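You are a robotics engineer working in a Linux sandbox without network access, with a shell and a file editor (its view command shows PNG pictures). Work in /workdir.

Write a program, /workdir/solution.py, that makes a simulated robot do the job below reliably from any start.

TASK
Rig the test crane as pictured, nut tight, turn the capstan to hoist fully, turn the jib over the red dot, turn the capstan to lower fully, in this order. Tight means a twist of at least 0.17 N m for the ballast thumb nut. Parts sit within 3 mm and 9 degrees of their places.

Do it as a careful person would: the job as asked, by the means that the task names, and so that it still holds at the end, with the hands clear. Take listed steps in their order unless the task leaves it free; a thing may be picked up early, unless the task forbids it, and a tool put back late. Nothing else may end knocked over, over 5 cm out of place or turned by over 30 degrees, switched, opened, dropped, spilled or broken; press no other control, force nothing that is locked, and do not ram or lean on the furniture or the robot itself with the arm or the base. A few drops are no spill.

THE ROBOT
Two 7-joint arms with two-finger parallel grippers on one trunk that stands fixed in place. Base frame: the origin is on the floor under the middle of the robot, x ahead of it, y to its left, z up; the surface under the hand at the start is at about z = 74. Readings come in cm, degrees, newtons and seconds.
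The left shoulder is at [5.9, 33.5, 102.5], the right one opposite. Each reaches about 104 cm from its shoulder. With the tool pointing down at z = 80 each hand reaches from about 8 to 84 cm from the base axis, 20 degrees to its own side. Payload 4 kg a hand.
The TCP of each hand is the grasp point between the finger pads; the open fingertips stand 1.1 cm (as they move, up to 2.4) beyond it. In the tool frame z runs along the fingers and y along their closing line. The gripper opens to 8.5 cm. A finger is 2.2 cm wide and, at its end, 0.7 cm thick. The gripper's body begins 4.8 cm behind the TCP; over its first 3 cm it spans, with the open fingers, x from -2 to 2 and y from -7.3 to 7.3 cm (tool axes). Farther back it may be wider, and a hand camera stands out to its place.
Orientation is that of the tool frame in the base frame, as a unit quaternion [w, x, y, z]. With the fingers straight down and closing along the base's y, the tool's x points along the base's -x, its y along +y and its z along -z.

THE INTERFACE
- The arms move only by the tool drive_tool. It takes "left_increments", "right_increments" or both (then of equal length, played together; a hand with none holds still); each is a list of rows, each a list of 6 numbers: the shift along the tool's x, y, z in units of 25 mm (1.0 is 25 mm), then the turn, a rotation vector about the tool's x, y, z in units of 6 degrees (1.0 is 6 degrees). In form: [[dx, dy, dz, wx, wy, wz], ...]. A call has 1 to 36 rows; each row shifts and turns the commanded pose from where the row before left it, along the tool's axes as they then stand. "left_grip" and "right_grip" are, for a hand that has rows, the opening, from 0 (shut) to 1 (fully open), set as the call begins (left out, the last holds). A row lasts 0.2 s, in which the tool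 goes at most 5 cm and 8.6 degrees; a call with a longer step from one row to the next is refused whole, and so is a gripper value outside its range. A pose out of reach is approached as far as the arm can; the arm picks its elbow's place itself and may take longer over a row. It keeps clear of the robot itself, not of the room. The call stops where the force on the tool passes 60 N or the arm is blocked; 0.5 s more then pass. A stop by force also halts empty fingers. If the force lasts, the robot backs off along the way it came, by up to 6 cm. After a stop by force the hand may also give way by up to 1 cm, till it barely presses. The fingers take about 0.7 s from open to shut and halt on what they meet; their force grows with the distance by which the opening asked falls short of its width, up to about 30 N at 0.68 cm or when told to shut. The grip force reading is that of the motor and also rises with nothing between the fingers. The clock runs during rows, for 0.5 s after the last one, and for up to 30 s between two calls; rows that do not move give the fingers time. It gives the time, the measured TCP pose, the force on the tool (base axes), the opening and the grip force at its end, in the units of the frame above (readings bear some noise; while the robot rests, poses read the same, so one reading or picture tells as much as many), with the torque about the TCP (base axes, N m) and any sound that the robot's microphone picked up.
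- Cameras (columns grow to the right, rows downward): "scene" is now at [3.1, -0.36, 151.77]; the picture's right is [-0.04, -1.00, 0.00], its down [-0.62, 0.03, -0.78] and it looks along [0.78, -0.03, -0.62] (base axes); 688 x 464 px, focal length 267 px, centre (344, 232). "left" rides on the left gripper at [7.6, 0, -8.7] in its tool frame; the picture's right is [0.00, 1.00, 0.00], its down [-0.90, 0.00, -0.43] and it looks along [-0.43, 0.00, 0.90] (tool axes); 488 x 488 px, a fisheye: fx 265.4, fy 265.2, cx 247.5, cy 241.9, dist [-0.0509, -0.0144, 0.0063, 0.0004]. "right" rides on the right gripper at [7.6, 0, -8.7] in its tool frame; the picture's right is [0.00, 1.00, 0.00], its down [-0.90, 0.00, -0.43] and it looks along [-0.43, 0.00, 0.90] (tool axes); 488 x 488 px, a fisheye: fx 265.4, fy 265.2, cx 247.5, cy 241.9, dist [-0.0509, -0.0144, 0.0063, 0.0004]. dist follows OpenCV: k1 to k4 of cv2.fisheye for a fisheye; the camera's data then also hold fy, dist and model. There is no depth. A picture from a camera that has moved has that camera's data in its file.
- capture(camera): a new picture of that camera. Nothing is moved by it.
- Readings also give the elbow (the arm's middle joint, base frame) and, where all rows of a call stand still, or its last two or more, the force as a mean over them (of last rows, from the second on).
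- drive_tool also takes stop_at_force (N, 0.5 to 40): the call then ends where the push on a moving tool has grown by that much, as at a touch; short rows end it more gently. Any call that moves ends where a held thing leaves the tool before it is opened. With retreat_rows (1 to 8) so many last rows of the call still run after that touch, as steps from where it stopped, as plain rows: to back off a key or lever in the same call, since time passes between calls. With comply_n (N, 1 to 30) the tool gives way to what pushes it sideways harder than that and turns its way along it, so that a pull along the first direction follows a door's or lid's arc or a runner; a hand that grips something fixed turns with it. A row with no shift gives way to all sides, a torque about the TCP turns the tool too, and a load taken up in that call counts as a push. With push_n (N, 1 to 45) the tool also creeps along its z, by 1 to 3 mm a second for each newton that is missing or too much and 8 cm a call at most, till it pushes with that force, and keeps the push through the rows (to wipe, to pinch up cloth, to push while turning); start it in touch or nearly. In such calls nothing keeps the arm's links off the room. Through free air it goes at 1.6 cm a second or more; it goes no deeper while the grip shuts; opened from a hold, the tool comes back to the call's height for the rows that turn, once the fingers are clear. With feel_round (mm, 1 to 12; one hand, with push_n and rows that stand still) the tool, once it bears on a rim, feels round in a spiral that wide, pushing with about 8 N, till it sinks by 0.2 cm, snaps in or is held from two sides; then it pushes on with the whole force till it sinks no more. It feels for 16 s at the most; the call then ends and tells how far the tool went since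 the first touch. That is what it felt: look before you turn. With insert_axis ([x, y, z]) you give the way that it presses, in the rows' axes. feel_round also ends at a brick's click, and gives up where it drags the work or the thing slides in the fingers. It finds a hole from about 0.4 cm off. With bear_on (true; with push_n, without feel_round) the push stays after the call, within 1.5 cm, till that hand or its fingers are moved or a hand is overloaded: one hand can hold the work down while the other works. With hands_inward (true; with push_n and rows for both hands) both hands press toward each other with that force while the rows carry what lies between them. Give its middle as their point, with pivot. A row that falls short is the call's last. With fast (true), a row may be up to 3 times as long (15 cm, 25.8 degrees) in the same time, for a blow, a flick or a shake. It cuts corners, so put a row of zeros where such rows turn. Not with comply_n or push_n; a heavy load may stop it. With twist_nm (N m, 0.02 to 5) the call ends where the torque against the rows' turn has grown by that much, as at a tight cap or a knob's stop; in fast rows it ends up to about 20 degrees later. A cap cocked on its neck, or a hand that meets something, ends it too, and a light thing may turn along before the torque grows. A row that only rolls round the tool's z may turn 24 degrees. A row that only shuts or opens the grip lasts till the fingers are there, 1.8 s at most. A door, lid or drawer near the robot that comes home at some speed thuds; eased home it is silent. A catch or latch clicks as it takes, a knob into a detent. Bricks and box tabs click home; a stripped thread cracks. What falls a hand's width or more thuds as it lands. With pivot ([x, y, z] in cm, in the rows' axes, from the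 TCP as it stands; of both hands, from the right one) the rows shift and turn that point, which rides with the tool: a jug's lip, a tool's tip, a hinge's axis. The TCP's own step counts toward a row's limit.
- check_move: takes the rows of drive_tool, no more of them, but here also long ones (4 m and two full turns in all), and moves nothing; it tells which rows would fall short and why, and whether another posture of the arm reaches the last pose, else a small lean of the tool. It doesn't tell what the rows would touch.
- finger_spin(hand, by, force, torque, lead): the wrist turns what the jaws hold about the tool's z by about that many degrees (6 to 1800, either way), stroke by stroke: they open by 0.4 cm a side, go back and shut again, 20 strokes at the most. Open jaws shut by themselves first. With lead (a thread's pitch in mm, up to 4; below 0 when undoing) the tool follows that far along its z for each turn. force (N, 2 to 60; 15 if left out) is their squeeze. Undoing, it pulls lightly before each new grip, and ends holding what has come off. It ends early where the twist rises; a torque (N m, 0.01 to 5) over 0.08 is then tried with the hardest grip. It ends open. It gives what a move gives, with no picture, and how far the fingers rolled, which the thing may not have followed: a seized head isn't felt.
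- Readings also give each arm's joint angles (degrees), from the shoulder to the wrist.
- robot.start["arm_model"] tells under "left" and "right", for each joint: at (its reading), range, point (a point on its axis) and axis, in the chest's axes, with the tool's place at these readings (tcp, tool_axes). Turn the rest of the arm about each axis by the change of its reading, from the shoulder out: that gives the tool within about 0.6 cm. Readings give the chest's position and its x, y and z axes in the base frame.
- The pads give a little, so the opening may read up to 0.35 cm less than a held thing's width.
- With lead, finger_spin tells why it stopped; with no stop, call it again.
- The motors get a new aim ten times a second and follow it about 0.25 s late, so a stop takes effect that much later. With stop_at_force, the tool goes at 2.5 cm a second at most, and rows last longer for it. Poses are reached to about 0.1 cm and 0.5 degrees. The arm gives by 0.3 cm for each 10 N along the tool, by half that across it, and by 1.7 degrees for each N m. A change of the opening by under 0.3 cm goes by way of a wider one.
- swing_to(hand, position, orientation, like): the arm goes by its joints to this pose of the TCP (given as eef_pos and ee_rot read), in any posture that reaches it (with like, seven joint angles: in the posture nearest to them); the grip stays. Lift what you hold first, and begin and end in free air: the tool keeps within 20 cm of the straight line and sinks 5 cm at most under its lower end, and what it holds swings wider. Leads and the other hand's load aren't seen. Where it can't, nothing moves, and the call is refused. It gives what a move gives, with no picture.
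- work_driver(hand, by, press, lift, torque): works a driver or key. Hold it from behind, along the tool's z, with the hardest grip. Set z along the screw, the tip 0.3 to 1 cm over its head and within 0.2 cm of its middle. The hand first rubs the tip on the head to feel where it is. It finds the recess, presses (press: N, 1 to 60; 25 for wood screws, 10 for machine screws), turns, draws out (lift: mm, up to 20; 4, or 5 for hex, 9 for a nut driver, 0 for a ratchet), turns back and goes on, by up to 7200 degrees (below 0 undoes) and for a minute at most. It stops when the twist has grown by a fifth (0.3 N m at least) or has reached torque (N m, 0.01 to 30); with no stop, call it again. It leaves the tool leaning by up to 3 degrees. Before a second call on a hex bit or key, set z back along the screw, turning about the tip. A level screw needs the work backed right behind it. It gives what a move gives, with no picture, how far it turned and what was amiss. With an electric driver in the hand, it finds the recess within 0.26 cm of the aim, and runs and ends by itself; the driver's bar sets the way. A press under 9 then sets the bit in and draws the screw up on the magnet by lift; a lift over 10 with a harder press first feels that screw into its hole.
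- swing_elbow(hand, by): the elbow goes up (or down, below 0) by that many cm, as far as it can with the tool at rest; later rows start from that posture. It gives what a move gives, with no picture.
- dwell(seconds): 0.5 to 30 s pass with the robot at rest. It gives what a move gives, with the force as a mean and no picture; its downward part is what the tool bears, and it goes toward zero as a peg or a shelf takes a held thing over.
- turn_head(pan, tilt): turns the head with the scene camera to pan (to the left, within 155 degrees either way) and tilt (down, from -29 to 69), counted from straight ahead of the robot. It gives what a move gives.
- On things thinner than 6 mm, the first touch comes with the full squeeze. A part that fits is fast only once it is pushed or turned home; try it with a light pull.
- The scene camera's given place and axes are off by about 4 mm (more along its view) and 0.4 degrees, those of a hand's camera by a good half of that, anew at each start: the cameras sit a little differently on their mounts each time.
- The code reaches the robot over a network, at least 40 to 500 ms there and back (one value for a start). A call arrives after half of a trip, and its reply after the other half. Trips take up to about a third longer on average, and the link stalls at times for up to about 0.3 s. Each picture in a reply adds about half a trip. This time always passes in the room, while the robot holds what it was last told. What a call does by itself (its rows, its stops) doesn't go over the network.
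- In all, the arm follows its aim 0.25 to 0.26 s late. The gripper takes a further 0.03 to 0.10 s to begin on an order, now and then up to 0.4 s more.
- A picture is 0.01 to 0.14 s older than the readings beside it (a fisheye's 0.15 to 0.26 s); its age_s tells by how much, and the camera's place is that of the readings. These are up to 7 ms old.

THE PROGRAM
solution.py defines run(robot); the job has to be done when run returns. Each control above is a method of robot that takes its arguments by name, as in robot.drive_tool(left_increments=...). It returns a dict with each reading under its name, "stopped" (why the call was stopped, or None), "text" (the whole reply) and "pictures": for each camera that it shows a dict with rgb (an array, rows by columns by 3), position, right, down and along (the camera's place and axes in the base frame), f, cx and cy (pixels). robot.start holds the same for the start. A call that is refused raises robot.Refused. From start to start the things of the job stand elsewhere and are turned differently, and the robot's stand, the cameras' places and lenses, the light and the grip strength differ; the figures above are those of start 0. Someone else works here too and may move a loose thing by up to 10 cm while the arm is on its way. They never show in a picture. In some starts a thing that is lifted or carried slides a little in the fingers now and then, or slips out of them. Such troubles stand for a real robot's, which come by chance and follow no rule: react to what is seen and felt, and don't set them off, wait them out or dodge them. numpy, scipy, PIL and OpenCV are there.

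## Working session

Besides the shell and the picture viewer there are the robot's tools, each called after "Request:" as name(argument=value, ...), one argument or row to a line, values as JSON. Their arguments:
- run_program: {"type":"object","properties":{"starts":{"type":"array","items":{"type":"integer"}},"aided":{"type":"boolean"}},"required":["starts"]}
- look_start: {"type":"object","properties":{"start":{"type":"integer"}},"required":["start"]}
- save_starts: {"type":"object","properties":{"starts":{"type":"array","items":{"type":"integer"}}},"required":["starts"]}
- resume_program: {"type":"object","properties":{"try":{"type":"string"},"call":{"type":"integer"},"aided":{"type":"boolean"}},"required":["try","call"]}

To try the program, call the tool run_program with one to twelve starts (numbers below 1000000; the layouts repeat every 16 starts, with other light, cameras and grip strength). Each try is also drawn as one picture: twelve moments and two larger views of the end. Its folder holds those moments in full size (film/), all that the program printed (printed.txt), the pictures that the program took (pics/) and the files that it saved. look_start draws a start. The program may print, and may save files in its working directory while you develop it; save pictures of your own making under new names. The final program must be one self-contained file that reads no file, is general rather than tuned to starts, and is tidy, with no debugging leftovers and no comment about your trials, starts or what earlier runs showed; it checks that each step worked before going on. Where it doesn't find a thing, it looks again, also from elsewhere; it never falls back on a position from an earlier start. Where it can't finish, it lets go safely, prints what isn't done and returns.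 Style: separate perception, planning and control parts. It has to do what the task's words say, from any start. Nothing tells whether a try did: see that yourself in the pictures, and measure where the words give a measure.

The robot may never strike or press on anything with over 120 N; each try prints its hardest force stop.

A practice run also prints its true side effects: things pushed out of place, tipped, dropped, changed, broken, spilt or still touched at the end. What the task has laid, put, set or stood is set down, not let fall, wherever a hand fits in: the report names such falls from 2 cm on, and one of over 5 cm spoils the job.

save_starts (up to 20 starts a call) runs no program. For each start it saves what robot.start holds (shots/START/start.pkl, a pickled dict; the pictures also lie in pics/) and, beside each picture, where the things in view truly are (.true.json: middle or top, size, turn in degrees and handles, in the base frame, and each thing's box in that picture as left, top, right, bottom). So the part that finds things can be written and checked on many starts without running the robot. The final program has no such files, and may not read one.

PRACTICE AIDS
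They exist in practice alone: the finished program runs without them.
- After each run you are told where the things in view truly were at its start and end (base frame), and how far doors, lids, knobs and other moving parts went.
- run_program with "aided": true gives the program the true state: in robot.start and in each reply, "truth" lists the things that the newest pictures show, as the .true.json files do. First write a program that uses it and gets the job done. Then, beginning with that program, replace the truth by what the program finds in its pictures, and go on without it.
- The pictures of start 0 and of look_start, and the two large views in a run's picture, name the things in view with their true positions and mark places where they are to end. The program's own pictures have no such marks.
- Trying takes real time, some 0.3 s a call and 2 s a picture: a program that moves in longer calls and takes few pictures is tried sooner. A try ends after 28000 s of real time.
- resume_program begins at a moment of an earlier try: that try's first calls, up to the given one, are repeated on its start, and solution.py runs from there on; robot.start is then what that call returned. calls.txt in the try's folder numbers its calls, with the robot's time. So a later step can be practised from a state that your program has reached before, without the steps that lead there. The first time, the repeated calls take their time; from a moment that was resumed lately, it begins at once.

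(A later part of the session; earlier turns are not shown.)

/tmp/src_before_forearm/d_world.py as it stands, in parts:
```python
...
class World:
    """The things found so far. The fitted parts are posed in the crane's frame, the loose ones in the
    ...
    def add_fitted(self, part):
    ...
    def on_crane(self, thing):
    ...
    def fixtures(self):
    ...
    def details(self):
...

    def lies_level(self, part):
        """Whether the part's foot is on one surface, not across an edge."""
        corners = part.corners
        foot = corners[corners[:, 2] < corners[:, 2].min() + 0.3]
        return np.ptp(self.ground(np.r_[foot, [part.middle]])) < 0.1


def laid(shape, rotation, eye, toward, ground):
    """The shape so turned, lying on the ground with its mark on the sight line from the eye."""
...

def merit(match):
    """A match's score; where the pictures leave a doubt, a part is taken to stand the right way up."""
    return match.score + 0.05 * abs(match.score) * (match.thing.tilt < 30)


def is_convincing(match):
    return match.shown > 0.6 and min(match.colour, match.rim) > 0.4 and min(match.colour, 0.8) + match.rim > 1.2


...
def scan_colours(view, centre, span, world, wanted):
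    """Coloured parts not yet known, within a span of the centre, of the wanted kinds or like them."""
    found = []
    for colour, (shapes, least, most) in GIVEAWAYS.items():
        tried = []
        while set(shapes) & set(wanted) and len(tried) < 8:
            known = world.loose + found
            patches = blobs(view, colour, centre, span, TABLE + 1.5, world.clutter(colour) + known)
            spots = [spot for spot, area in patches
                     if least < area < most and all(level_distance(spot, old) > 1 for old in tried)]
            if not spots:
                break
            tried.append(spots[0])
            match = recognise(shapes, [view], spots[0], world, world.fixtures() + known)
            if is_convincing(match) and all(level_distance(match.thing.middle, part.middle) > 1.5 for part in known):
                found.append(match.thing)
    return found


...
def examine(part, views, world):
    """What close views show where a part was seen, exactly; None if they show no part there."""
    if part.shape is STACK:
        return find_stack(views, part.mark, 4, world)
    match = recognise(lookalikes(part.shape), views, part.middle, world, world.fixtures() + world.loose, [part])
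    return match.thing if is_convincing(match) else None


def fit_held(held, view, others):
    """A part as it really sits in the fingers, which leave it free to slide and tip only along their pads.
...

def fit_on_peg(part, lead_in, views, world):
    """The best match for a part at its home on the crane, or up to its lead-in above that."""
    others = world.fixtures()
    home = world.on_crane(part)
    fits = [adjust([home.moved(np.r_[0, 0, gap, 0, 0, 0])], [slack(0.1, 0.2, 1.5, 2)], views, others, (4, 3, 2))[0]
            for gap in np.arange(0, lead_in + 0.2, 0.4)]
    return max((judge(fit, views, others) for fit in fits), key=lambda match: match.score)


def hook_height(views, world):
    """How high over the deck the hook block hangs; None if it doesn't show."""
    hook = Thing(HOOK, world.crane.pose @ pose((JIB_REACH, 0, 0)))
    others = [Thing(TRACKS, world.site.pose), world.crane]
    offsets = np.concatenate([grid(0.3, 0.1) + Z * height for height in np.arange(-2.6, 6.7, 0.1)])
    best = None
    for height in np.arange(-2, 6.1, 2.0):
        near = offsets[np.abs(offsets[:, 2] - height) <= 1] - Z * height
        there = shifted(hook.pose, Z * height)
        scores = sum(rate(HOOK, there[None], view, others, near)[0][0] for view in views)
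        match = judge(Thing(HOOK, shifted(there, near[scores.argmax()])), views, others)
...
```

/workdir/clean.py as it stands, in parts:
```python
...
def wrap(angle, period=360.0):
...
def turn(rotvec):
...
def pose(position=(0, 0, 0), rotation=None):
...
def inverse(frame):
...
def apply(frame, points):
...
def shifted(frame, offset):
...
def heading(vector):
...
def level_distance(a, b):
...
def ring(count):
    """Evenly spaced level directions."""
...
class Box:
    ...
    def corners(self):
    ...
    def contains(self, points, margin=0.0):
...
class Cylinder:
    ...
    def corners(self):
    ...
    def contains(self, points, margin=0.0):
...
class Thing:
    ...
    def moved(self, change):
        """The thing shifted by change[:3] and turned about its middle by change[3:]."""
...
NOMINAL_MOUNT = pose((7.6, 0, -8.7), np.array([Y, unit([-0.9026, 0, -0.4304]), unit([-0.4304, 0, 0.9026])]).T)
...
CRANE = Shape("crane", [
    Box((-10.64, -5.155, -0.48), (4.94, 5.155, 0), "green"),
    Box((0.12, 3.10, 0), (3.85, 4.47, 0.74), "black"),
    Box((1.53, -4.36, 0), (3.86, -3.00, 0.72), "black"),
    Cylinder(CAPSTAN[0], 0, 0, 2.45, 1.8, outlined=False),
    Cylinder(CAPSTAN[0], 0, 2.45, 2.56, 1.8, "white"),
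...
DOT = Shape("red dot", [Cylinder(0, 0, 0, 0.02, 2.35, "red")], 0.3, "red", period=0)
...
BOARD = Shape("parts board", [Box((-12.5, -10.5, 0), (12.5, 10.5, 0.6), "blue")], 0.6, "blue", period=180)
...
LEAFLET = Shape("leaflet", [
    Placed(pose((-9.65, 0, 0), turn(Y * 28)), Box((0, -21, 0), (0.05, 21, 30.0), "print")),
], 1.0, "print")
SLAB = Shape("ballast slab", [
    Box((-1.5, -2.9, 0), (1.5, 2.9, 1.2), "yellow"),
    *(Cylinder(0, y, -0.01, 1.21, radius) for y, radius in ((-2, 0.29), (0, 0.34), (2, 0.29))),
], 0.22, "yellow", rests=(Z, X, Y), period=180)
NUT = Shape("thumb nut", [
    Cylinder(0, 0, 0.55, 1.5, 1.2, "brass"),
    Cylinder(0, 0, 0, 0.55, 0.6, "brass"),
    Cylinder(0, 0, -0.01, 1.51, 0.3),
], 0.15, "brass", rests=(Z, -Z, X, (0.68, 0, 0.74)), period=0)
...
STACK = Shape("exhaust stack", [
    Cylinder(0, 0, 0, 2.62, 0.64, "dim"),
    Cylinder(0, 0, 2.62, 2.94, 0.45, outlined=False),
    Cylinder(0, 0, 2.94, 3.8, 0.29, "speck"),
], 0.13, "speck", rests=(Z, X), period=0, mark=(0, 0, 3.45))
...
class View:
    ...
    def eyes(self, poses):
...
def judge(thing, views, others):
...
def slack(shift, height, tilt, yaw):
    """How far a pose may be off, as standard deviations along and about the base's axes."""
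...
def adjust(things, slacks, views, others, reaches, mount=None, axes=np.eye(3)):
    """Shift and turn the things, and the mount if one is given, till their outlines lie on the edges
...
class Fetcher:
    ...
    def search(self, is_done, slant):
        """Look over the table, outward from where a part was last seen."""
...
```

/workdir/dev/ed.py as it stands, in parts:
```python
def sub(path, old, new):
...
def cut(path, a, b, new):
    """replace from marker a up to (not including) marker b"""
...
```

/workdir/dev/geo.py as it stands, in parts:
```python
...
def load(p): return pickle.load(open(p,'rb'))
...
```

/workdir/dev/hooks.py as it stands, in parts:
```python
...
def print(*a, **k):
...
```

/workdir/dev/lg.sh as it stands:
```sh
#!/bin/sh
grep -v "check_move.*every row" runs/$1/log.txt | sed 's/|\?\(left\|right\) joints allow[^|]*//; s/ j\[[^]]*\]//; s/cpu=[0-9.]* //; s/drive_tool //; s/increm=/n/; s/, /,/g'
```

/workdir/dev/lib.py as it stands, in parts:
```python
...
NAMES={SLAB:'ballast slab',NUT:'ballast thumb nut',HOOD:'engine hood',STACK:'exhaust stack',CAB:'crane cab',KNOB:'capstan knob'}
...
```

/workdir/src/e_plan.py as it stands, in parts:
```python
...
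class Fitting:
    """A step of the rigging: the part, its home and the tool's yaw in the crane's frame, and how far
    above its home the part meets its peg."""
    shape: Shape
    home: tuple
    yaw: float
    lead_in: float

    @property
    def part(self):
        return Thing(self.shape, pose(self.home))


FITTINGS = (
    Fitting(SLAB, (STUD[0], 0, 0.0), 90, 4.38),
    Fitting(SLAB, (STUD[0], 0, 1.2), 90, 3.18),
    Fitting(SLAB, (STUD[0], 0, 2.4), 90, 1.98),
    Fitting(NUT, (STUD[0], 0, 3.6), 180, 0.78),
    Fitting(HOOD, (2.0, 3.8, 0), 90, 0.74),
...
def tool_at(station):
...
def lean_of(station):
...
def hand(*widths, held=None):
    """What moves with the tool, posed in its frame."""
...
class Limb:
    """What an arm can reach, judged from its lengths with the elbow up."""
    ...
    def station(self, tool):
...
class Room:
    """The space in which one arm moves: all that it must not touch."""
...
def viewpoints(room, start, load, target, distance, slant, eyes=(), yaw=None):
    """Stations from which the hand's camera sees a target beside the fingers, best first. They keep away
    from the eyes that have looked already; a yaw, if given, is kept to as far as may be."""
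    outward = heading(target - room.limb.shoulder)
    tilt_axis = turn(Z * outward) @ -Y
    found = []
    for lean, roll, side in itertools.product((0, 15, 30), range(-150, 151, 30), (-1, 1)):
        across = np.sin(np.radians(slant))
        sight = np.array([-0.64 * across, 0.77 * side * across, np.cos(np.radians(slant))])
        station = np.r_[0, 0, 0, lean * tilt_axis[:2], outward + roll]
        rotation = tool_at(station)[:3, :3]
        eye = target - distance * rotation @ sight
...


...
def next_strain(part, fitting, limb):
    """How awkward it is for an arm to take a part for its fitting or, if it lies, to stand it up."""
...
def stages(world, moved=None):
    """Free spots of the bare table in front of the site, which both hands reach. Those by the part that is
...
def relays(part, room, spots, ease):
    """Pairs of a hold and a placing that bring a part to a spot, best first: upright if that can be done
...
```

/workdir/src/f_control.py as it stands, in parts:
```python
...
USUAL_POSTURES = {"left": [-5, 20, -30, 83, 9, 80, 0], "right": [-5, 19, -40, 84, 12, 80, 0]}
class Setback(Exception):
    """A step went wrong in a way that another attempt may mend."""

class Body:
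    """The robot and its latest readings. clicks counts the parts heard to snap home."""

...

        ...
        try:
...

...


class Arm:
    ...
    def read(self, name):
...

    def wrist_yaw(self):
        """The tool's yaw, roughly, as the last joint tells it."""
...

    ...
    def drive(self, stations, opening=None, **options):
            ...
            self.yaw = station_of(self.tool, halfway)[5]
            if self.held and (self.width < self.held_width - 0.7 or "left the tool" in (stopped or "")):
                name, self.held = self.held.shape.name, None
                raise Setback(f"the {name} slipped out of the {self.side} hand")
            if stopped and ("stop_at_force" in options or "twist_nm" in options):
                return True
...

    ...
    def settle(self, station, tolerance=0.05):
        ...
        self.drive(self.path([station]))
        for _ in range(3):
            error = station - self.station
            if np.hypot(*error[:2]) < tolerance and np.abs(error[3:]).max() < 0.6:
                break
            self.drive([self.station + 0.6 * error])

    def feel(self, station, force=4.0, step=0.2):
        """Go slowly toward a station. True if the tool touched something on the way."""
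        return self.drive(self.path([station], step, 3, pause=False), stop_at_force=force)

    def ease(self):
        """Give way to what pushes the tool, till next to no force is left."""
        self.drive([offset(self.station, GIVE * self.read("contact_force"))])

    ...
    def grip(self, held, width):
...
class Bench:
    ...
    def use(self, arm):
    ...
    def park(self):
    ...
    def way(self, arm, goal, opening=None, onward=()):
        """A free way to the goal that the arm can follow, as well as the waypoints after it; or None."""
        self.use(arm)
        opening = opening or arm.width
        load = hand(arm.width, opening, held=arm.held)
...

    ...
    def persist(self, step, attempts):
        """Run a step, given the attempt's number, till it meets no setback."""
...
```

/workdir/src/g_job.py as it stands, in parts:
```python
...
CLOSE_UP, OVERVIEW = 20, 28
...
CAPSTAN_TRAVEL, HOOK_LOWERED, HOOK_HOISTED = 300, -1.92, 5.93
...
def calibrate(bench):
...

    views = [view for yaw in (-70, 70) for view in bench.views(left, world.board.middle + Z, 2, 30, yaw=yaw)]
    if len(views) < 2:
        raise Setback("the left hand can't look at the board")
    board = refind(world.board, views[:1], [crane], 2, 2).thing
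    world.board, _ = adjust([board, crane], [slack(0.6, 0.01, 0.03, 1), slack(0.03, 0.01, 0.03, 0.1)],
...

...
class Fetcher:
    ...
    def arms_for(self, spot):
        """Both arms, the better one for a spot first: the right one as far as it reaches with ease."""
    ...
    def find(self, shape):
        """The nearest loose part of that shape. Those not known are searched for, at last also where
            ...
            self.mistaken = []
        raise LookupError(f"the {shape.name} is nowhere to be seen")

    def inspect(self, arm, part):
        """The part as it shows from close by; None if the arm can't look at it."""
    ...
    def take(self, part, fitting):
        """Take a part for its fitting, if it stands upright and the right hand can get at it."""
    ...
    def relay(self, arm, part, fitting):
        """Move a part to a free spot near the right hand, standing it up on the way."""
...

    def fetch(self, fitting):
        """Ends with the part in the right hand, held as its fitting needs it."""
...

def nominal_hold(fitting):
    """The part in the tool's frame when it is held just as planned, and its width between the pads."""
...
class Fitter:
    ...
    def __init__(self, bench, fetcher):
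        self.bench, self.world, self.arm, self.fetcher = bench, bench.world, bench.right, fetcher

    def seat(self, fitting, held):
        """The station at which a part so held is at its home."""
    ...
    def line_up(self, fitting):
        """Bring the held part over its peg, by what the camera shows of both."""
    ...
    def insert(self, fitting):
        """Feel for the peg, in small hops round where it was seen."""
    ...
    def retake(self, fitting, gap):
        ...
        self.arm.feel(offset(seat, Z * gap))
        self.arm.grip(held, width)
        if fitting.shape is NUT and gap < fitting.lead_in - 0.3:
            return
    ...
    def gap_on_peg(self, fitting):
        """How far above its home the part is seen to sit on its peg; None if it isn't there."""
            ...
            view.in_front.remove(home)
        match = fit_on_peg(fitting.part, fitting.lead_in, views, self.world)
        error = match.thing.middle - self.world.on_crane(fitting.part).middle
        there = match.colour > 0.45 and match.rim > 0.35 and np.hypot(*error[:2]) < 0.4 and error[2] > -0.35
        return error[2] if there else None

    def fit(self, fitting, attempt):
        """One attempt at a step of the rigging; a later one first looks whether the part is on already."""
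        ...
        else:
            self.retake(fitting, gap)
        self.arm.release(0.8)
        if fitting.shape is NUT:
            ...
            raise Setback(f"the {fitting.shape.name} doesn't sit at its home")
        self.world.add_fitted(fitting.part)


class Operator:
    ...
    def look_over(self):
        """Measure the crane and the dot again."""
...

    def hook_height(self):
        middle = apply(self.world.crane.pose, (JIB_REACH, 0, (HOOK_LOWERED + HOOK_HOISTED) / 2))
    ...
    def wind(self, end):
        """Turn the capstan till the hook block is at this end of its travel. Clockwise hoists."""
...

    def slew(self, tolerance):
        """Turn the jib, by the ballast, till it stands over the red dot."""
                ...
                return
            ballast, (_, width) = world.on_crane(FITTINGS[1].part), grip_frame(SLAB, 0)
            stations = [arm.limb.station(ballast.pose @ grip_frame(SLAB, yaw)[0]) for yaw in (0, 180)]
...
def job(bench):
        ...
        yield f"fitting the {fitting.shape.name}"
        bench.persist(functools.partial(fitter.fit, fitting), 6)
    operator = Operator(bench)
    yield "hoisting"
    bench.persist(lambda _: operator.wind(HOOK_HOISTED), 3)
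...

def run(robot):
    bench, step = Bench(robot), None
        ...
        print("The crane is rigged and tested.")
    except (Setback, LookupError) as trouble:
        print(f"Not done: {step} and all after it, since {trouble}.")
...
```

```bash
cd /workdir && sh dev/lg.sh 019_start173 > /tmp/m.txt; grep -n "has been moved" /tmp/m.txt; awk '/has been moved/{p=1} p{print; c++} c>32{exit}' /tmp/m.txt | cut -c1-150 | grep -v "PIC"
```

```text
266:##### Setback: the ballast slab has been moved.
##### Setback: the ballast slab has been moved.
248 t=433.1 fit>empty_hand>withdraw l n3 -> [82.94,34.17,82.89,14.7,-26.22,-150.49] F[-0.2,0.5,-0.5] M[0.02,-0.04,-0.01] w5.27 
250 t=436.0 find>search>views>travel l n7 grip=0.12 -> [74.19,40.37,88.76,0.47,-15.02,-117.81] F[-0.5,0.3,0.4] M[0.05,0.01,-0.02] w1.02 
   * recognise ballast slab [96.22,33.1,74.62] yaw 109.0 tilt 0.1 ERR [0.12,-0.0,0.02] tyaw -71.0 ttilt 0 score 27.8 col 0.99 rim 0.84 shown 1.00
   * scan_colours ballast slab [96.22,33.1,74.62] yaw 109.0 tilt 0.1 ERR [0.12,-0.0,0.02] tyaw -71.0 ttilt 0
253 t=442.7 fetch>inspect>views>travel l n18 grip=0.12 -> [89.86,39.86,81.7,-0.21,-30.02,-0.36] F[1.0,-0.3,1.0] M[0.03,0.04,0.01] w1.02 
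256 t=448.2 use>park>go>travel l n15 -> [33.87,41.67,103.97,0.34,-0.11,0.34] F[-0.1,0.0,0.3] M[0.02,0.0,0.01] w1.02 
257 t=449.5 use>park>go>travel l n2 -> [34.03,42.04,104.01,-0.23,-0.12,0.34] F[-0.9,0.7,-0.6] M[-0.01,-0.01,0.0] w1.02 
258 t=452.5 use>park>reset_posture>swing swing_to l positi=[34.0,42.0,104.0] -> [34.0,42.05,104.03,-0.23,0.34,-0.0] F[0.1,0.1,1.0] M[0.02,0.0,-0.01] w
260 t=454.4 fetch>park>go>travel r n2 -> [34.03,-42.0,104.03,0.0,0.11,-0.0] F[0.4,-0.3,0.1] M[0.01,0.02,0.01] w1.03 
261 t=455.9 fetch>park>reset_posture>swing swing_to r positi=[34.0,-42.0,104.0] -> [34.02,-42.0,104.03,0.0,0.11,-0.0] F[-0.9,0.1,-0.1] M[-0.04,-0.02,-
##### Setback: neither hand can get at the ballast slab.
263 t=460.6 fetch>inspect>views>travel l n15 grip=0.12 -> [90.0,39.98,82.01,0.28,-30.38,-0.24] F[-0.3,1.4,0.7] M[-0.03,0.0,-0.01] w1.02 
264 t=461.9 fetch>inspect>views>travel l n2 -> [89.86,39.84,81.66,-0.03,-30.27,-0.12] F[1.2,0.4,0.5] M[-0.01,0.02,-0.02] w1.02 
267 t=467.6 use>park>go>travel l n15 -> [34.16,42.21,104.18,-0.11,0.11,-0.23] F[0.0,0.4,-0.1] M[0.0,0.03,0.0] w1.02 
268 t=468.9 use>park>go>travel l n2 -> [33.96,42.0,104.05,-0.23,0.12,-0.23] F[-0.6,0.0,-0.3] M[0.0,-0.04,0.01] w1.02 
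269 t=471.9 use>park>reset_posture>swing swing_to l positi=[34.0,42.0,104.0] -> [33.96,42.01,103.98,-0.23,0.12,-0.23] F[1.3,-0.4,-0.4] M[-0.02,0.0,-0.
271 t=473.7 fetch>park>go>travel r n2 -> [34.02,-42.0,104.03,-0.0,0.11,0.11] F[0.2,0.0,0.1] M[-0.02,0.03,-0.01] w1.03 
272 t=475.2 fetch>park>reset_posture>swing swing_to r positi=[34.0,-42.0,104.0] -> [34.02,-42.01,104.03,0.0,0.11,-0.0] F[-0.7,0.1,-0.1] M[-0.02,0.01,0
##### Setback: neither hand can get at the ballast slab.
274 t=480.0 fetch>inspect>views>travel l n15 grip=0.12 -> [89.69,40.17,81.83,0.08,-30.13,-0.12] F[0.8,0.0,1.1] M[-0.04,-0.03,-0.03] w1.00 
275 t=481.3 fetch>inspect>views>travel l n2 -> [89.99,39.86,81.64,0.08,-30.13,-0.12] F[-0.7,-0.2,0.2] M[0.0,0.0,-0.03] w1.05 
278 t=487.1 use>park>go>travel l n17 -> [34.26,41.97,103.98,-0.11,-0.11,0.34] F[0.5,-1.0,-0.7] M[0.06,-0.05,-0.01] w1.05 
279 t=488.5 use>park>go>travel l n2 -> [34.01,42.1,104.03,-0.11,0.0,-0.34] F[-0.5,0.1,-0.6] M[-0.02,-0.01,0.03] w1.05 
280 t=491.3 use>park>reset_posture>swing swing_to l positi=[34.0,42.0,104.0] -> [34.03,42.01,104.03,-0.11,0.0,-0.34] F[-0.4,-0.1,0.3] M[0.01,-0.04,0.0
282 t=493.2 fetch>park>go>travel r n2 -> [34.03,-42.0,104.03,0.0,0.11,-0.0] F[0.3,-0.5,-0.7] M[0.0,0.03,0.04] w1.03 
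283 t=494.8 fetch>park>reset_posture>swing swing_to r positi=[34.0,-42.0,104.0] -> [34.03,-42.0,104.03,0.0,0.11,-0.0] F[-1.2,0.3,0.5] M[0.01,0.0,0.02]
##### Setback: neither hand can get at the ballast slab.
285 t=499.5 fetch>inspect>views>travel l n15 grip=0.12 -> [89.87,40.35,81.57,0.06,-30.02,0.24] F[0.0,0.2,0.1] M[-0.05,0.03,-0.01] w1.05 
```

```bash
cd /workdir && f=runs/019_start168/log.txt; grep -E "^(47[6-9]|48[0-9]|49[0-9]|50[0-9]|51[0-5]) t=" $f | sed -E 's/cpu=[0-9.]+ //; s/ F\[.*\] w/ w/; s/right joints allow[^|]*//; s/, /,/g; s/drive_tool r increm=//; s/check_move r increm=/chk/' | cut -c1-230 | grep -v "PIC"
```

```text
476 t=852.3 fetch>relay>pick>travel 36 grip=0.71 -> [43.75,8.69,83.14,15.65,-31.49,-187.58] w6.04 j[61,36,6,114,100,13,18] 
477 t=854.2 fetch>relay>pick>travel 6 grip=0.71 -> [42.6,7.91,82.95,17.93,-35.76,206.56] w6.04 j[62,37,3,121,124,22,25] 
478 t=855.4 fetch>relay>pick>travel 2 -> [42.61,8.12,79.59,17.63,-35.89,205.94] w6.04 j[59,42,0,120,129,27,20] 
480 t=857.1 fetch>relay>pick>settle 2 -> [43.31,8.33,79.03,17.63,-35.89,205.94] w6.04 j[58,43,0,119,130,27,20] 
481 t=858.0 fetch>relay>pick>settle 1 -> [43.2,8.34,79.02,17.43,-35.67,206.56] w6.04 j[58,43,0,119,130,27,20] 
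482 t=860.3 fetch>relay>pick>feel 8 stop_a=4.0 -> [44.79,9.23,76.78,18.01,-35.76,206.45] w6.04 j[56,47,-2,117,133,28,19] 
483 t=862.2 relay>pick>grip>set_fingers 1 grip=0.0 -> [44.86,9.22,76.82,17.64,-35.76,206.06] w3.82 j[56,47,-2,116,132,28,19] 
484 t=862.2 relay>go>way>can_follow chk6 every row is in reach
485 t=868.5 fetch>relay>go>travel 25 -> [37.79,0.63,84.94,0.39,-0.14,73.49] w3.82 j[88,54,75,101,123,-71,-103] 
486 t=868.5 set_down>go>way>can_follow chk6 right hand would fall short: row 3,4,5,6 (row 3: joint 6,7 at its end (1 is at the shoulder); short by 0.1 cm and 7.0 degrees; another posture of the arm reaches the last pose)
487 t=868.5 set_down>go>way>can_follow chk7 right hand would fall short: row 4,5,6,7 (row 4: joint 6,7 at its end (1 is at the shoulder); short by 0.2 cm and 6.0 degrees; another posture of the arm reaches the last pose)
488 t=868.5 set_down>go>way>can_follow chk7 right hand would fall short: row 3,4,5,6,7 (row 3: joint 6,7 at its end (1 is at the shoulder); short by 0.2 cm and 13.0 degrees; another posture of the arm reaches the last pose)
489 t=868.5 set_down>go>way>can_follow chk7 right hand would fall short: row 2,3,4,5,6,7 (row 2: the arm would meet the robot's body; short by 1.0 cm and 7.0 degrees; another posture of the arm reaches the last pose)
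490 t=868.5 set_down>go>way>can_follow chk7 right hand would fall short: row 3,4,5,6,7 (row 3: joint 6,7 at its end (1 is at the shoulder); short by 3.7 cm and 25.0 degrees; another posture of the arm reaches the last pose)
491 t=868.5 set_down>go>way>can_follow chk7 right hand would fall short: row 5,6,7 (row 5: joint 6,7 at its end (1 is at the shoulder); short by 3.5 cm and 25.0 degrees; another posture of the arm reaches the last pose)
492 t=868.5 set_down>go>way>can_follow chk8 right hand would fall short: row 5,6,7,8 (row 5: joint 6,7 at its end (1 is at the shoulder); short by 3.6 cm and 26.0 degrees; another posture of the arm reaches the last pose)
493 t=873.6 fit>empty_hand>feel 7 stop_a=5.0 -> [37.77,0.65,86.08,0.39,-0.14,73.49] w3.82 j[88,53,75,100,124,-72,-104] 
494 t=873.6 fit>empty_hand>way>can_follow chk5 every row is in reach
495 t=873.6 set_down>go>way>can_follow chk4 every row is in reach
496 t=877.6 empty_hand>set_down>go>travel 12 -> [39.26,7.24,82.67,43.47,24.65,119.4] w3.82 j[48,57,41,98,97,-87,-28] 
497 t=878.7 empty_hand>set_down>go>travel 2 -> [39.3,7.32,79.67,43.11,25.2,120.31] w3.82 j[48,60,40,97,95,-87,-25] 
498 t=882.5 fit>empty_hand>set_down>feel 20 stop_a=3.0 -> [39.3,7.24,77.24,43.11,25.2,120.31] w3.82 j[47,63,39,97,94,-85,-24] |stopped in row 15 (right hand): TOUCH
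499 t=883.7 empty_hand>set_down>release>set_fingers 1 grip=0.63 -> [39.3,7.24,77.24,43.11,25.2,120.31] w5.33 j[47,63,39,97,94,-85,-24] 
500 t=885.2 fit>empty_hand>set_down>withdraw 4 -> [41.0,4.26,80.27,43.11,25.2,120.31] w5.33 j[44,60,40,96,99,-88,-24] 
501 t=885.2 inspect>views>way>can_follow chk3 every row is in reach
502 t=888.5 fetch>inspect>views>travel 11 grip=0.12 -> [45.45,9.27,85.21,0.0,-0.0,111.76] w0.91 j[76,59,65,74,126,-77,-80] 
504 t=888.5 inspect>views>way>can_follow chk1 every row is in reach
505 t=891.1 fetch>inspect>views>travel 4 grip=0.12 -> [33.19,4.1,85.14,0.16,0.03,112.17] w0.91 j[94,50,70,101,127,-67,-75] 
507 t=891.1 take>pick>way>can_follow chk7 right hand would fall short: row 4,5,6,7 (row 4: joint 6,7 at its end (1 is at the shoulder); short by 1.1 cm and 25.0 degrees; another posture of the arm reaches the last pose)
508 t=891.1 take>pick>way>can_follow chk8 right hand would fall short: row 5,6,7,8 (row 5: joint 7 at its end (1 is at the shoulder); short by 1.3 cm and 25.0 degrees; another posture of the arm reaches the last pose)
509 t=891.1 take>pick>way>can_follow chk9 right hand would fall short: row 4,5,6,7,8,9 (row 4: joint 6,7 at its end (1 is at the shoulder); short by 0.4 cm and 17.0 degrees; another posture of the arm reaches the last pose)
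510 t=891.1 take>pick>way>can_follow chk8 right hand would fall short: row 4,5,6,7,8 (row 4: the arm would meet the robot's body; short by 3.9 cm and 27.0 degrees; another posture of the arm reaches the last pose)
511 t=891.1 take>pick>way>can_follow chk10 right hand would fall short: row 3,4,5,6,7,8,9,10 (row 3: the arm would meet the robot's body; short by 2.5 cm and 23.0 degrees; another posture of the arm reaches the last pose)
512 t=891.1 take>pick>way>can_follow chk8 right hand would fall short: row 5,6,7,8 (row 5: joint 6,7 at its end (1 is at the shoulder); short by 2.2 cm and 18.0 degrees; another posture of the arm reaches the last pose)
513 t=891.1 take>pick>way>can_follow chk10 right hand would fall short: row 6,7,8,9,10 (row 6: joint 6,7 at its end (1 is at the shoulder); short by 3.4 cm and 28.0 degrees; another posture of the arm reaches the last pose)
514 t=891.1 relay>pick>way>can_follow chk12 right hand would fall short: row 4,5,6,7,8,9,10 (row 4: joint 7 at its end (1 is at the shoulder); short by 1.1 cm and 25.0 degrees; another posture of the arm reaches the last pose)
515 t=891.1 relay>pick>way>can_follow chk13 right hand would fall short: row 5,6,7,8,9,10,11 (row 5: joint 6,7 at its end (1 is at the shoulder); short by 1.3 cm and 25.0 degrees; another posture of the arm reaches the last pose)
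```

```bash
cd /workdir && export OMP_NUM_THREADS=1 OPENBLAS_NUM_THREADS=1; sh dev/lg.sh 019_start171 > /tmp/l.txt; awk '/slipped out/{c++} c>=2{print} /Now fitting the ballast/{if(c>=2) exit}' /tmp/l.txt | grep -E "recognise|#####|grip>set_f" | cut -c1-150 | head -16; grep -E "refind (crane|red)" /tmp/l.txt | tail -9 | cut -c1-140; grep -E "refind red" /tmp/l.txt | head -1 | cut -c1-140; echo; sh dev/lg.sh 019_start167 > /tmp/l.txt;  grep -E "recognise|#####|grip>set_f" /tmp/l.txt | grep -B4 -A6 "neither" | cut -c1-150; echo; grep -E "fit_on_peg|gap_on_peg" /tmp/m.txt | tail -8 | cut -c1-160
python3 - <<'E'
import re,glob,numpy as np
J=[]
for f in glob.glob('/workdir/runs/019*/log.txt'):
    if '168' in f: continue
    for l in open(f):
        m=re.search(r'drive_tool (\w) .* -> \[([^]]*)\].* j\[([^]]*)\]',l)
        if m:
            s=eval(m[2]); j=eval(m[3])
            if np.hypot(s[3],s[4])<5: J.append(j)
J=np.array(J); np.set_printoptions(suppress=True,linewidth=150); print(np.percentile(J,[0,.5,5,50,95,99.5,100],axis=0).round())
E
```

```text
##### Setback: the ballast slab slipped out of the right hand.
   * recognise ballast slab [63.26,-21.07,81.27] yaw 90.3 tilt 0.0 ERR [-0.24,-0.17,-0.73] tyaw 90.0 ttilt 33 score 22.0 col 0.96 rim 0.72 shown 0.94
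   * recognise ballast slab [63.48,-20.79,81.59] yaw 90.3 tilt 0.1 ERR [-0.02,0.11,-0.41] tyaw 90.0 ttilt 33 score 37.7 col 0.98 rim 0.60 shown 0.89
   * recognise ballast slab [63.52,-21.01,81.28] yaw 90.1 tilt 0.0 ERR [0.02,-0.11,-0.72] tyaw 90.0 ttilt 33 score 32.0 col 0.96 rim 0.44 shown 0.89
##### Setback: neither hand can get at the ballast slab.
   * recognise ballast slab [63.47,-20.82,81.62] yaw 90.2 tilt 0.1 ERR [-0.03,0.08,-0.38] tyaw 90.0 ttilt 33 score 36.1 col 0.98 rim 0.59 shown 0.93
   * recognise ballast slab [63.51,-21.0,81.29] yaw 90.1 tilt 0.1 ERR [0.01,-0.1,-0.71] tyaw 90.0 ttilt 33 score 32.1 col 0.96 rim 0.44 shown 0.89
##### Setback: neither hand can get at the ballast slab.
   * recognise ballast slab [63.47,-20.84,81.6] yaw 90.2 tilt 0.1 ERR [-0.03,0.06,-0.4] tyaw 90.0 ttilt 33 score 36.0 col 0.98 rim 0.57 shown 0.93
   * recognise ballast slab [63.53,-21.01,81.32] yaw 90.3 tilt 0.1 ERR [0.03,-0.11,-0.68] tyaw 90.0 ttilt 33 score 33.1 col 0.96 rim 0.46 shown 0.89
##### Setback: neither hand can get at the ballast slab.
   * recognise ballast slab [63.49,-20.95,81.88] yaw 89.7 tilt 23.1 ERR [-0.01,-0.05,-0.12] tyaw 90.0 ttilt 33 score 41.7 col 0.99 rim 0.67 shown 0.94
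312 t=463.9 relay>pick>grip>set_fingers r n1 grip=0.0 -> [63.43,-21.83,83.24,33.28,0.01,89.75] F[0.6,0.5,-0.7] M[0.0,0.0,0.0] w5.81 
   * recognise ballast slab [43.36,-15.42,74.65] yaw 150.6 tilt 0.1 ERR [0.06,-0.02,0.05] tyaw 151.0 ttilt 0 score 55.6 col 0.98 rim 0.84 shown 1.00
332 t=494.3 take>pick>grip>set_fingers r n1 grip=0.0 -> [43.4,-15.45,76.8,-0.07,0.35,60.67] F[0.7,0.6,0.1] M[0.0,-0.03,-0.01] w2.97 
##### Now fitting the ballast slab.
   * refind red dot [75.33,-20.06,75.33] yaw 4.1 tilt 0.0 score 46.9 col 1.00 rim 0.97 shown 1.00
   * refind crane [62.51,-27.5,80.69] yaw 30.6 tilt 0.0 ERR [0.01,-0.0,-0.01] tyaw 120.5 ttilt None score 901.0 col 0.97 rim 0.67 shown 0.90
   * refind red dot [75.36,-20.09,75.33] yaw 3.9 tilt 0.0 score 47.7 col 1.00 rim 0.98 shown 1.00
   * refind crane [62.5,-27.5,80.68] yaw 30.5 tilt 0.0 ERR [-0.0,0.0,-0.02] tyaw 120.5 ttilt None score 896.4 col 0.97 rim 0.68 shown 0.90
   * refind red dot [75.34,-20.11,75.33] yaw 3.8 tilt 0.0 score 47.6 col 1.00 rim 0.98 shown 1.00
   * refind crane [62.53,-27.51,80.69] yaw 34.0 tilt 0.0 ERR [0.03,-0.01,-0.01] tyaw 123.9 ttilt None score 970.5 col 0.96 rim 0.68 shown 0.
   * refind red dot [75.39,-20.11,75.33] yaw 3.9 tilt 0.0 score 37.5 col 0.88 rim 0.87 shown 1.00
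   * refind crane [62.48,-27.52,80.69] yaw 34.1 tilt 0.0 ERR [-0.02,-0.02,-0.01] tyaw 123.9 ttilt None score 924.4 col 0.96 rim 0.75 shown 0
   * refind red dot [75.32,-20.11,75.33] yaw 3.9 tilt 0.0 score 16.3 col 0.95 rim 0.85 shown 0.38
   * refind red dot [76.4,-20.35,75.31] yaw 4.0 tilt 0.0 score 21.7 col 0.99 rim 0.97 shown 1.00

350 t=447.5 take>pick>grip>set_fingers r n1 grip=0.0 -> [43.5,-0.56,76.53,-0.11,0.2,60.16] F[-1.0,0.7,-0.5] M[-0.06,0.06,-0.02] w2.98 
##### Now fitting the ballast slab.
   * recognise ballast slab [62.56,-2.6,81.59] yaw 38.4 tilt 89.4 ERR [0.06,0.8,0.29] tyaw 90.0 ttilt 0 score 26.6 col 1.00 rim 0.56 shown 0.78
   * recognise ballast slab [62.58,-2.53,81.62] yaw -79.5 tilt 91.7 ERR [0.08,0.87,0.32] tyaw 90.0 ttilt 0 score 22.8 col 0.97 rim 0.55 shown 0.69
##### Setback: neither hand can get at the ballast slab.
   * recognise ballast slab [62.56,-2.65,81.58] yaw 87.2 tilt 87.0 ERR [0.06,0.75,0.28] tyaw 90.0 ttilt 0 score 23.0 col 0.99 rim 0.62 shown 0.57
##### Setback: the ballast slab isn't where it was seen.
   * recognise ballast slab [81.23,31.71,74.63] yaw 109.9 tilt 0.1 ERR [0.03,0.01,0.03] tyaw 110.0 ttilt 0 score 67.8 col 0.99 rim 0.87 shown 1.00
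417 t=536.8 relay>pick>grip>set_fingers l n1 grip=0.0 -> [80.73,31.44,76.73,6.5,-18.97,-160.0] F[0.5,0.8,-0.7] M[0.01,0.04,0.02] w3.01 
   * recognise ballast slab [43.59,-0.55,74.58] yaw 30.3 tilt 0.1 ERR [-0.01,-0.05,-0.02] tyaw -150.0 ttilt 0 score 61.9 col 0.99 rim 0.82 shown 1.00
444 t=577.0 take>pick>grip>set_fingers r n1 grip=0.0 -> [43.57,-0.53,76.49,-0.1,0.06,120.25] F[0.1,-0.3,0.1] M[-0.03,-0.02,0.03] w3.01 

   * fit_on_peg ballast slab [62.4,-3.48,83.74] yaw -90.1 tilt 0.5 ERR [-0.1,0.02,1.24] tyaw 90.0 ttilt 0 score 22.8 col 0.78 rim 0.49 shown 0.97
   * gap_on_peg 0.052307653645996766
457 t=792.9 fit>gap_on_peg>views>travel r n5 grip=0.12 -> [60.16,-10.19,94.89,-0.11,0.12,-1.95] F[0.5,0.7,-0.4] M[-0.02,-0.05,0.01] w1.00 
458 t=792.9 gap_on_peg>views>_look>look capture r  PIC 80
460 t=796.2 fit>gap_on_peg>views>travel r n5 grip=0.12 -> [57.6,1.62,94.73,-0.17,0.19,28.24] F[0.3,-0.7,-0.5] M[0.0,0.0,0.01] w1.00 
461 t=796.2 gap_on_peg>views>_look>look capture r  PIC 81
   * fit_on_peg ballast slab [62.41,-3.5,83.5] yaw -89.6 tilt 1.1 ERR [-0.09,0.0,1.0] tyaw 90.0 ttilt 0 score 26.4 col 0.82 rim 0.52 shown 0.96
   * gap_on_peg -0.18481453278842253
[[ -82.   -9.  -79.   21.  -28.   28. -139.]
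 [ -64.   -1.  -70.   32.  -22.   33. -128.]
 [ -28.    0.  -58.   50.   -6.   41. -112.]
 [  10.   46.  -23.   74.   18.   68.  -11.]
 [  36.   58.   13.  108.   48.   83.   91.]
 [  49.   65.   27.  116.   65.   97.  139.]
 [  54.   69.   63.  126.   69.  106.  154.]]
```

```bash
cd /workdir && export OMP_NUM_THREADS=1 OPENBLAS_NUM_THREADS=1; python3 - <<'E'
import re,glob,numpy as np,collections
D=collections.defaultdict(list)
for f in glob.glob('/workdir/runs/01[49]*/log.txt'):
    for l in open(f):
        m=re.search(r'fit_on_peg (\D+) \[.*?(?:ERR (\[[^]]*\]).*)? score (\S+) col (\S+) rim (\S+) shown (\S+)',l)
        if m:
            e=re.search(r'ERR (\[[^]]*\])',l); ok=e and np.abs(eval(e[1])).max()<.45
            D[m[1],bool(ok)].append([float(m[i]) for i in (3,4,5,6)])
np.set_printoptions(suppress=True,linewidth=170,precision=2)
for k in sorted(D):
    a=np.array(D[k]); print(k,len(a),'min',a.min(0),'med',np.median(a,0),'max',a.max(0))
E
sh dev/lg.sh 019_start171 > /tmp/l.txt; awk '/Now lowering/{p=1} p' /tmp/l.txt | grep -E "turn_capstan" | grep -v "travel\|settle" | sed -E 's/^[0-9]+ t=[0-9.]+ [a-z_>]*turn_capstan//' | cut -c1-150
```

```text
('ballast slab', False) 11 min [-36.5   -0.     0.2    0.82] med [22.4   0.78  0.32  0.9 ] max [27.8   0.92  0.52  0.97]
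('ballast slab', True) 74 min [42.7   0.93  0.63  0.83] med [53.3   0.98  0.7   0.91] max [58.3   1.    0.85  0.98]
('cab', False) 11 min [-31.     0.23   0.05   0.99] med [-26.8    0.87   0.13   1.  ] max [-26.     0.91   0.19   1.  ]
('cab', True) 20 min [41.2   0.76  0.66  1.  ] med [44.05  0.86  0.7   1.  ] max [50.7   0.96  0.78  1.  ]
('capstan knob', True) 20 min [18.7   0.84  0.85  1.  ] med [21.05  0.9   0.89  1.  ] max [22.8   0.96  0.9   1.  ]
('engine hood', False) 1 min [0.2  0.62 0.   0.95] med [0.2  0.62 0.   0.95] max [0.2  0.62 0.   0.95]
('engine hood', True) 23 min [49.9   0.97  0.58  0.94] med [52.8   1.    0.66  0.95] max [57.5   1.    0.72  1.  ]
('exhaust stack', True) 23 min [1.4  1.01 0.53 1.  ] med [2.7  1.46 0.6  1.  ] max [4.4  1.5  0.68 1.  ]
('thumb nut', True) 23 min [8.2  0.73 0.6  1.  ] med [12.5   0.97  0.66  1.  ] max [13.4   1.    0.73  1.  ]
>come_down>feel r n7 stop_a=4.0 -> [59.58,-29.32,86.66,0.0,-0.0,-73.33] F[-0.1,0.1,0.1] M[0.0,0.0,-0.02] w4.27 
>set_fingers r n1 grip=0.32 -> [59.56,-29.19,86.67,0.05,0.25,-73.74] F[-3.2,-0.5,1.0] M[-0.03,0.01,-0.03] w3.01 
>ease r n1 -> [59.55,-29.19,86.67,-0.02,0.16,-73.74] F[-1.0,0.1,0.1] M[-0.01,0.0,-0.01] w3.01 
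 r n31 twist_=0.15 -> [59.54,-29.22,86.68,-0.32,-0.05,-253.17] F[0.7,-0.4,0.0] M[0.02,0.02,0.01] w3.01 
>release>set_fingers r n1 grip=0.47 -> [59.54,-29.22,86.68,-0.32,-0.05,106.67] F[0.3,0.8,0.0] M[0.04,0.02,0.01] w4.07 
>withdraw r n3 -> [59.61,-29.24,89.68,-0.3,-0.21,106.67] F[-0.1,0.2,0.5] M[0.01,-0.01,0.02] w4.07 
>come_down>feel r n7 stop_a=4.0 -> [59.58,-29.25,86.59,-0.15,0.21,-56.31] F[0.0,-0.1,1.2] M[0.01,0.06,0.04] w4.18 
>set_fingers r n1 grip=0.32 -> [59.59,-29.26,86.65,-0.05,-0.1,-56.05] F[0.7,1.1,-0.2] M[-0.05,-0.05,0.0] w2.91 
>ease r n1 -> [59.59,-29.26,86.65,-0.05,-0.1,-56.05] F[0.0,0.1,-0.4] M[0.02,0.0,0.01] w2.91 
 r n16 twist_=0.15 -> [59.67,-29.23,86.67,0.29,0.22,39.01] F[0.7,1.8,0.1] M[0.01,0.0,-0.03] w2.91 
 r n34 twist_=0.07 -> [59.68,-29.39,86.66,0.06,-0.1,67.98] F[0.3,0.1,0.5] M[-0.01,-0.01,0.0] w2.91 |stopped in row 21 (right hand): the torque grew by
>release>set_fingers r n1 grip=0.46 -> [59.68,-29.39,86.66,0.06,-0.1,67.98] F[0.2,1.1,0.5] M[-0.01,-0.01,0.04] w3.91 
>withdraw r n3 -> [59.59,-29.4,89.73,0.06,-0.1,67.98] F[0.6,-0.5,-0.1] M[0.0,-0.05,-0.01] w3.91 
```

```bash
cd /workdir && export OMP_NUM_THREADS=1 OPENBLAS_NUM_THREADS=1 && cat > /tmp/x.py <<'E'
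from ed import *
f='d_world.py'
sub(f,'''    def lies_level(self, part):''','''    def has_room_for(self, part):
        """Whether the part's middle is outside all that stands there already."""
        return not any(solid.contains(apply(inverse(thing.pose), part.middle))
                       for thing in self.fixtures() for solid in thing.shape.solids)

    def lies_level(self, part):''')
sub(f,'''def merit(match):''','''def fit_propped(match, views, world, others):
    """A match for a part that is propped up on something, if that fits clearly better than the one given."""
    ground, fits = world.ground(match.thing.middle)[0], []
    for axis in ring(6):
        start = match.thing.moved(np.r_[0, 0, 0, 25 * axis])
        start = Thing(start.shape, shifted(start.pose, Z * (ground - start.corners[:, 2].min())))
        fit, = adjust([start], [slack(0.6, 0.5, 12, 10)], views, others, (6, 4, 4, 3, 2))
        fits.append(judge(fit, views, others))
    best = max(fits, key=lambda fit: fit.score)
    return best if best.score > match.score + 0.15 * abs(match.score) + 1 else match


def merit(match):''')
sub(f,'''    return match.thing if is_convincing(match) else None


def fit_held''','''    if match.rim < 0.7:
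        match = fit_propped(match, views, world, world.fixtures() + world.loose)
    return match.thing if is_convincing(match, world) else None


def fit_held''')
sub(f,'''def is_convincing(match):
    return match.shown > 0.6 and min(match.colour, match.rim) > 0.4 and min(match.colour, 0.8) + match.rim > 1.2
''','''def is_convincing(match, world):
    return (match.shown > 0.6 and min(match.colour, match.rim) > 0.4 and min(match.colour, 0.8) + match.rim > 1.2
            and world.has_room_for(match.thing))
''')
sub(f,'''            if is_convincing(match) and all(level_distance(match.thing.middle, part.middle) > 1.5 for part in known):
''','''            is_new = all(level_distance(match.thing.middle, part.middle) > 1.5 for part in known)
            if is_new and is_convincing(match, world):
''')
cut(f,'def fit_on_peg(','def hook_height(','''def fit_on_peg(part, lead_in, views, world):
    """The best match for a part at its home on the crane, or up to its lead-in above that."""
    others = world.fixtures()
    home = world.on_crane(part)
    fits = [adjust([home.moved(np.r_[0, 0, gap, 0, 0, 0])], [slack(0.1, 0.2, 1.5, 2)], views, others, (4, 3, 2))[0]
            for gap in np.arange(0, lead_in + 0.2, 0.4)]
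    return max((judge(fit, views, others) for fit in fits), key=lambda match: match.score)


def gap_over_home(part, lead_in, views, world):
    """How far above its home a part sits on its peg; None if it isn't there. A slab has to show very
    clearly, as the one under it looks much the same."""
    match = fit_on_peg(part, lead_in, views, world)
    error = match.thing.middle - world.on_crane(part).middle
    shows = match.colour > 0.45 and match.rim > 0.35 and (part.shape is not SLAB or match.colour + match.rim > 1.45)
    return max(0.0, error[2]) if shows and np.hypot(*error[:2]) < 0.4 and error[2] > -0.35 else None


''')
f='e_plan.py'
sub(f,'itertools.product((0, 15, 30), range(-150, 151, 30), (-1, 1))','itertools.product((0, 15, 30, 45, 60), range(-150, 151, 30), (-1, 1))')
f='f_control.py'
sub(f,'''    def wrist_yaw(self):''','''    @property
    def is_contorted(self):
        return np.abs(self.read("joint angles") - USUAL_POSTURES[self.side])[:6].max() > 95

    def wrist_yaw(self):''')
sub(f,'''            if self.held and (self.width < self.held_width - 0.7 or "left the tool" in (stopped or "")):
''','''            lost = "left the tool" in (stopped or "")
            if self.held and (lost or self.width < self.held_width - 0.7):
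''')
sub(f,'''            if stopped and ("stop_at_force" in options''','''            if lost:
                return False
            if stopped and ("stop_at_force" in options''')
sub(f,'''        self.use(arm)
        opening, views = None''','''        if arm is self.working and arm.is_contorted and not arm.held:
            self.park()
        self.use(arm)
        opening, views = None''')
sub(f,'''class Body:''','''class Failure(Exception):
    """A step can't be done."""


class Body:''')
f='g_job.py'
sub(f,'raise LookupError(f"the {shape.name} is nowhere','raise Failure(f"the {shape.name} is nowhere')
sub(f,'except (Setback, LookupError) as trouble','except (Setback, Failure) as trouble')
sub(f,'''        if len(views) < 2:
            return None
        self.world.loose.remove(part)''','''        if len(views) < (2 if part.shape is STACK else 1):
            return None
        self.world.loose.remove(part)''')
cut(f,'    def fetch(self, fitting):','def nominal_hold','''    def advance(self, fitting):
        """Take a part for its fitting, or else bring it nearer to that. True once it is in the right hand."""
        part = self.find(fitting.shape)
        for arm in self.arms_for(part.middle):
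            seen = self.inspect(arm, part)
            if seen and arm is self.bench.right and self.take(seen, fitting):
                return True
            if seen and self.relay(arm, seen, fitting):
                return False
            part = seen or part
        self.bench.park()
        self.world.loose.remove(part)
        self.mistaken.append(part.middle)
        raise Setback(f"neither hand can get at the {fitting.shape.name}")

    def fetch(self, fitting):
        """Ends with the part in the right hand, held as its fitting needs it."""
        def attempt(_):
            if not any(self.advance(fitting) for _ in range(4)):
                self.bench.park()
                raise Setback(f"the right hand can't take the {fitting.shape.name} as it stands")

        try:
            self.bench.persist(attempt, 10)
        except Setback as setback:
            raise Failure(setback) from None


''')
sub(f,'''        self.bench, self.world, self.arm, self.fetcher = bench, bench.world, bench.right, fetcher
''','''        self.bench, self.world, self.arm, self.fetcher = bench, bench.world, bench.right, fetcher
        self.may_be_on = False
''')
sub(f,'''        match = fit_on_peg(fitting.part, fitting.lead_in, views, self.world)
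        error = match.thing.middle - self.world.on_crane(fitting.part).middle
        there = match.colour > 0.45 and match.rim > 0.35 and np.hypot(*error[:2]) < 0.4 and error[2] > -0.35
        return error[2] if there else None
''','''        return gap_over_home(fitting.part, fitting.lead_in, views, self.world)
''')
cut(f,'    def fit(self, fitting, attempt):','        else:\n            self.retake','''    def fit(self, fitting):
        """One attempt at a step of the rigging. If an earlier one may have left the part on its peg, it
        looks there first."""
        gap = self.gap_on_peg(fitting) if self.may_be_on else None
        if gap is None:
            self.may_be_on = False
            self.fetcher.fetch(fitting)
            try:
                self.line_up(fitting)
                self.may_be_on = True
                self.insert(fitting)
            finally:
                self.fetcher.last_seen = self.arm.station[:3]
''')
sub(f,'''        self.world.add_fitted(fitting.part)
''','''        self.world.add_fitted(fitting.part)
        self.may_be_on = False
''')
sub(f,'''        self.arm.grip(held, width)
        if fitting.shape is NUT and gap''','''        self.may_be_on = False
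        self.arm.grip(held, width)
        self.may_be_on = True
        if fitting.shape is NUT and gap''')
sub(f,'bench.persist(functools.partial(fitter.fit, fitting), 6)','bench.persist(lambda _: fitter.fit(fitting), 8)')
cut(f,'    def slew(self, tolerance):','            ballast, (_, width)','''    def way_to_dot(self):
        """The angle by which the jib is seen to be short of the red dot."""
        self.look_over()
        crane = self.world.crane.pose
        return wrap(heading(self.world.dot.middle - crane[:3, 3]) - heading(crane[:3, 0]))

    def slew(self):
        """Turn the jib, by the ballast, till it stands over the red dot."""
        arm, world = self.arm, self.world
        for _ in range(4):
            angle, pivot = self.way_to_dot(), world.crane.pose[:3, 3]
            if abs(angle) < 2:
                return
''')
cut(f,'    yield "hoisting"','def run(robot)','''    for _ in range(3):
        yield "hoisting"
        bench.persist(lambda _: operator.wind(HOOK_HOISTED), 3)
        yield "turning the jib"
        bench.persist(lambda _: operator.slew(), 3)
        yield "lowering"
        bench.persist(lambda _: operator.wind(HOOK_LOWERED), 3)
        if abs(bench.persist(lambda _: operator.way_to_dot(), 3)) < 5:
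            return
    raise Failure("the jib doesn't stay over the red dot")


''')
E
PYTHONPATH=dev python3 /tmp/x.py && ./build.sh dev && cat > dev/t_moved.py <<'E'
from lib import *
import sys
rng=np.random.default_rng(int(sys.argv[1]))
limbs=[Limb(np.array([5.9,-33.5,102.5])),Limb(np.array([5.9,33.5,102.5]))]
BY={v:k for k,v in NAMES.items()}
def layout(n):
    T={}
    for f in glob.glob('/workdir/shots/%d/pics/*.true.json'%n)+glob.glob('/workdir/shots/%d/pics/*.true.json'%(n+16)):
        for t in json.load(open(f))['things']: T[t['name'],tuple(np.round(t['centre']))]=t
    L=list(T.values()); piv=[t for t in L if t['name']=='jib'][0]['pivot']; c=pose(piv,turn(Z*-90))
    lf=[t for t in L if t['name']=='leaflet'][0]
    w=World(Thing(CRANE,c),Thing(DOT,c@pose((-7.4,12.85,-5.38))),Thing(BOARD,pose((piv[0]+3.5,piv[1]+32,74))),Thing(LEAFLET,pose((lf['centre'][0]+.37,lf['centre'][1],74),turn(Z*(lf['yaw']+90))))); w.doubt=0
    return w,[(BY[t['name']],t) for t in L if t['name'] in BY]
W=[layout(n) for n in range(16)]
t0=time.time()
while time.time()-t0<float(sys.argv[2]):
    n=rng.integers(16); w,P=W[n]; sh,t=P[rng.integers(len(P))]
    if t['centre'][0]<70: continue
    a=rng.uniform(-1.6,1.6); p=np.array(t['centre'])+rng.uniform(6,10)*np.array([np.cos(a),np.sin(a),0]); g=w.ground(p)[0]
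    part=Thing(sh,laid(sh,turn(Z*(t['yaw']+rng.uniform(-20,20))),p+Z*10,p,g))
    if not w.lies_level(part) or any(s.contains(apply(inverse(t.pose),part.corners),.3).any() for t in [w.leaflet]+w.details() for s in t.shape.solids): continue
    w.loose=[part]; ok=None; nv=[]
    for k,l in enumerate(limbs):
        start=np.array([34,42*(2*k-1),104,0,0,0.]); eyes=[]
        for _ in range(2):
            s=next(viewpoints(Room(w,l,[]),start,hand(1.0),part.middle,CLOSE_UP,26,eyes),None)
            if s is not None: eyes.append((tool_at(s)@NOMINAL_MOUNT)[:3,3])
        nv.append(len(eyes))
        if len(eyes)<(2 if sh is STACK else 1): continue
        room=Room(w,l,[],part); f=[f for f in FITTINGS if f.shape is sh][0]
        plan=next(relays(part,room,stages(w,part),lambda q:next_strain(q,f,limbs[0])),None)
        if plan: ok=(k,round(float(plan[0].cost),1),round(lean_of(plan[0].station))); break
    print(n,sh.name,ok,nv,np.round(part.middle,1),round(heading(part.pose[:3,0])),'leaflet frame',np.round(apply(inverse(w.leaflet.pose),part.middle)[:2]+(9.65,0),1),'reach %.0f'%min(level_distance(p,l.shoulder) for l in limbs),flush=True)
E
(python3 dev/t_moved.py 1 200 > /tmp/r1.txt 2>&1 &  python3 dev/t_moved.py 2 200 > /tmp/r2.txt 2>&1; wait); cat /tmp/r1.txt /tmp/r2.txt | wc -l; grep -h "None" /tmp/r1.txt /tmp/r2.txt | wc -l;  grep -h "None" /tmp/r1.txt /tmp/r2.txt | head -30; tail -2 /tmp/r1.txt
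```

```text
unused globals ['run']
long lines []
16
0
       ~~~~~~~~~~~~~~~~~~~~~~~~~~~~~~~~~~~~~~^^^
IndexError: list index out of range
```

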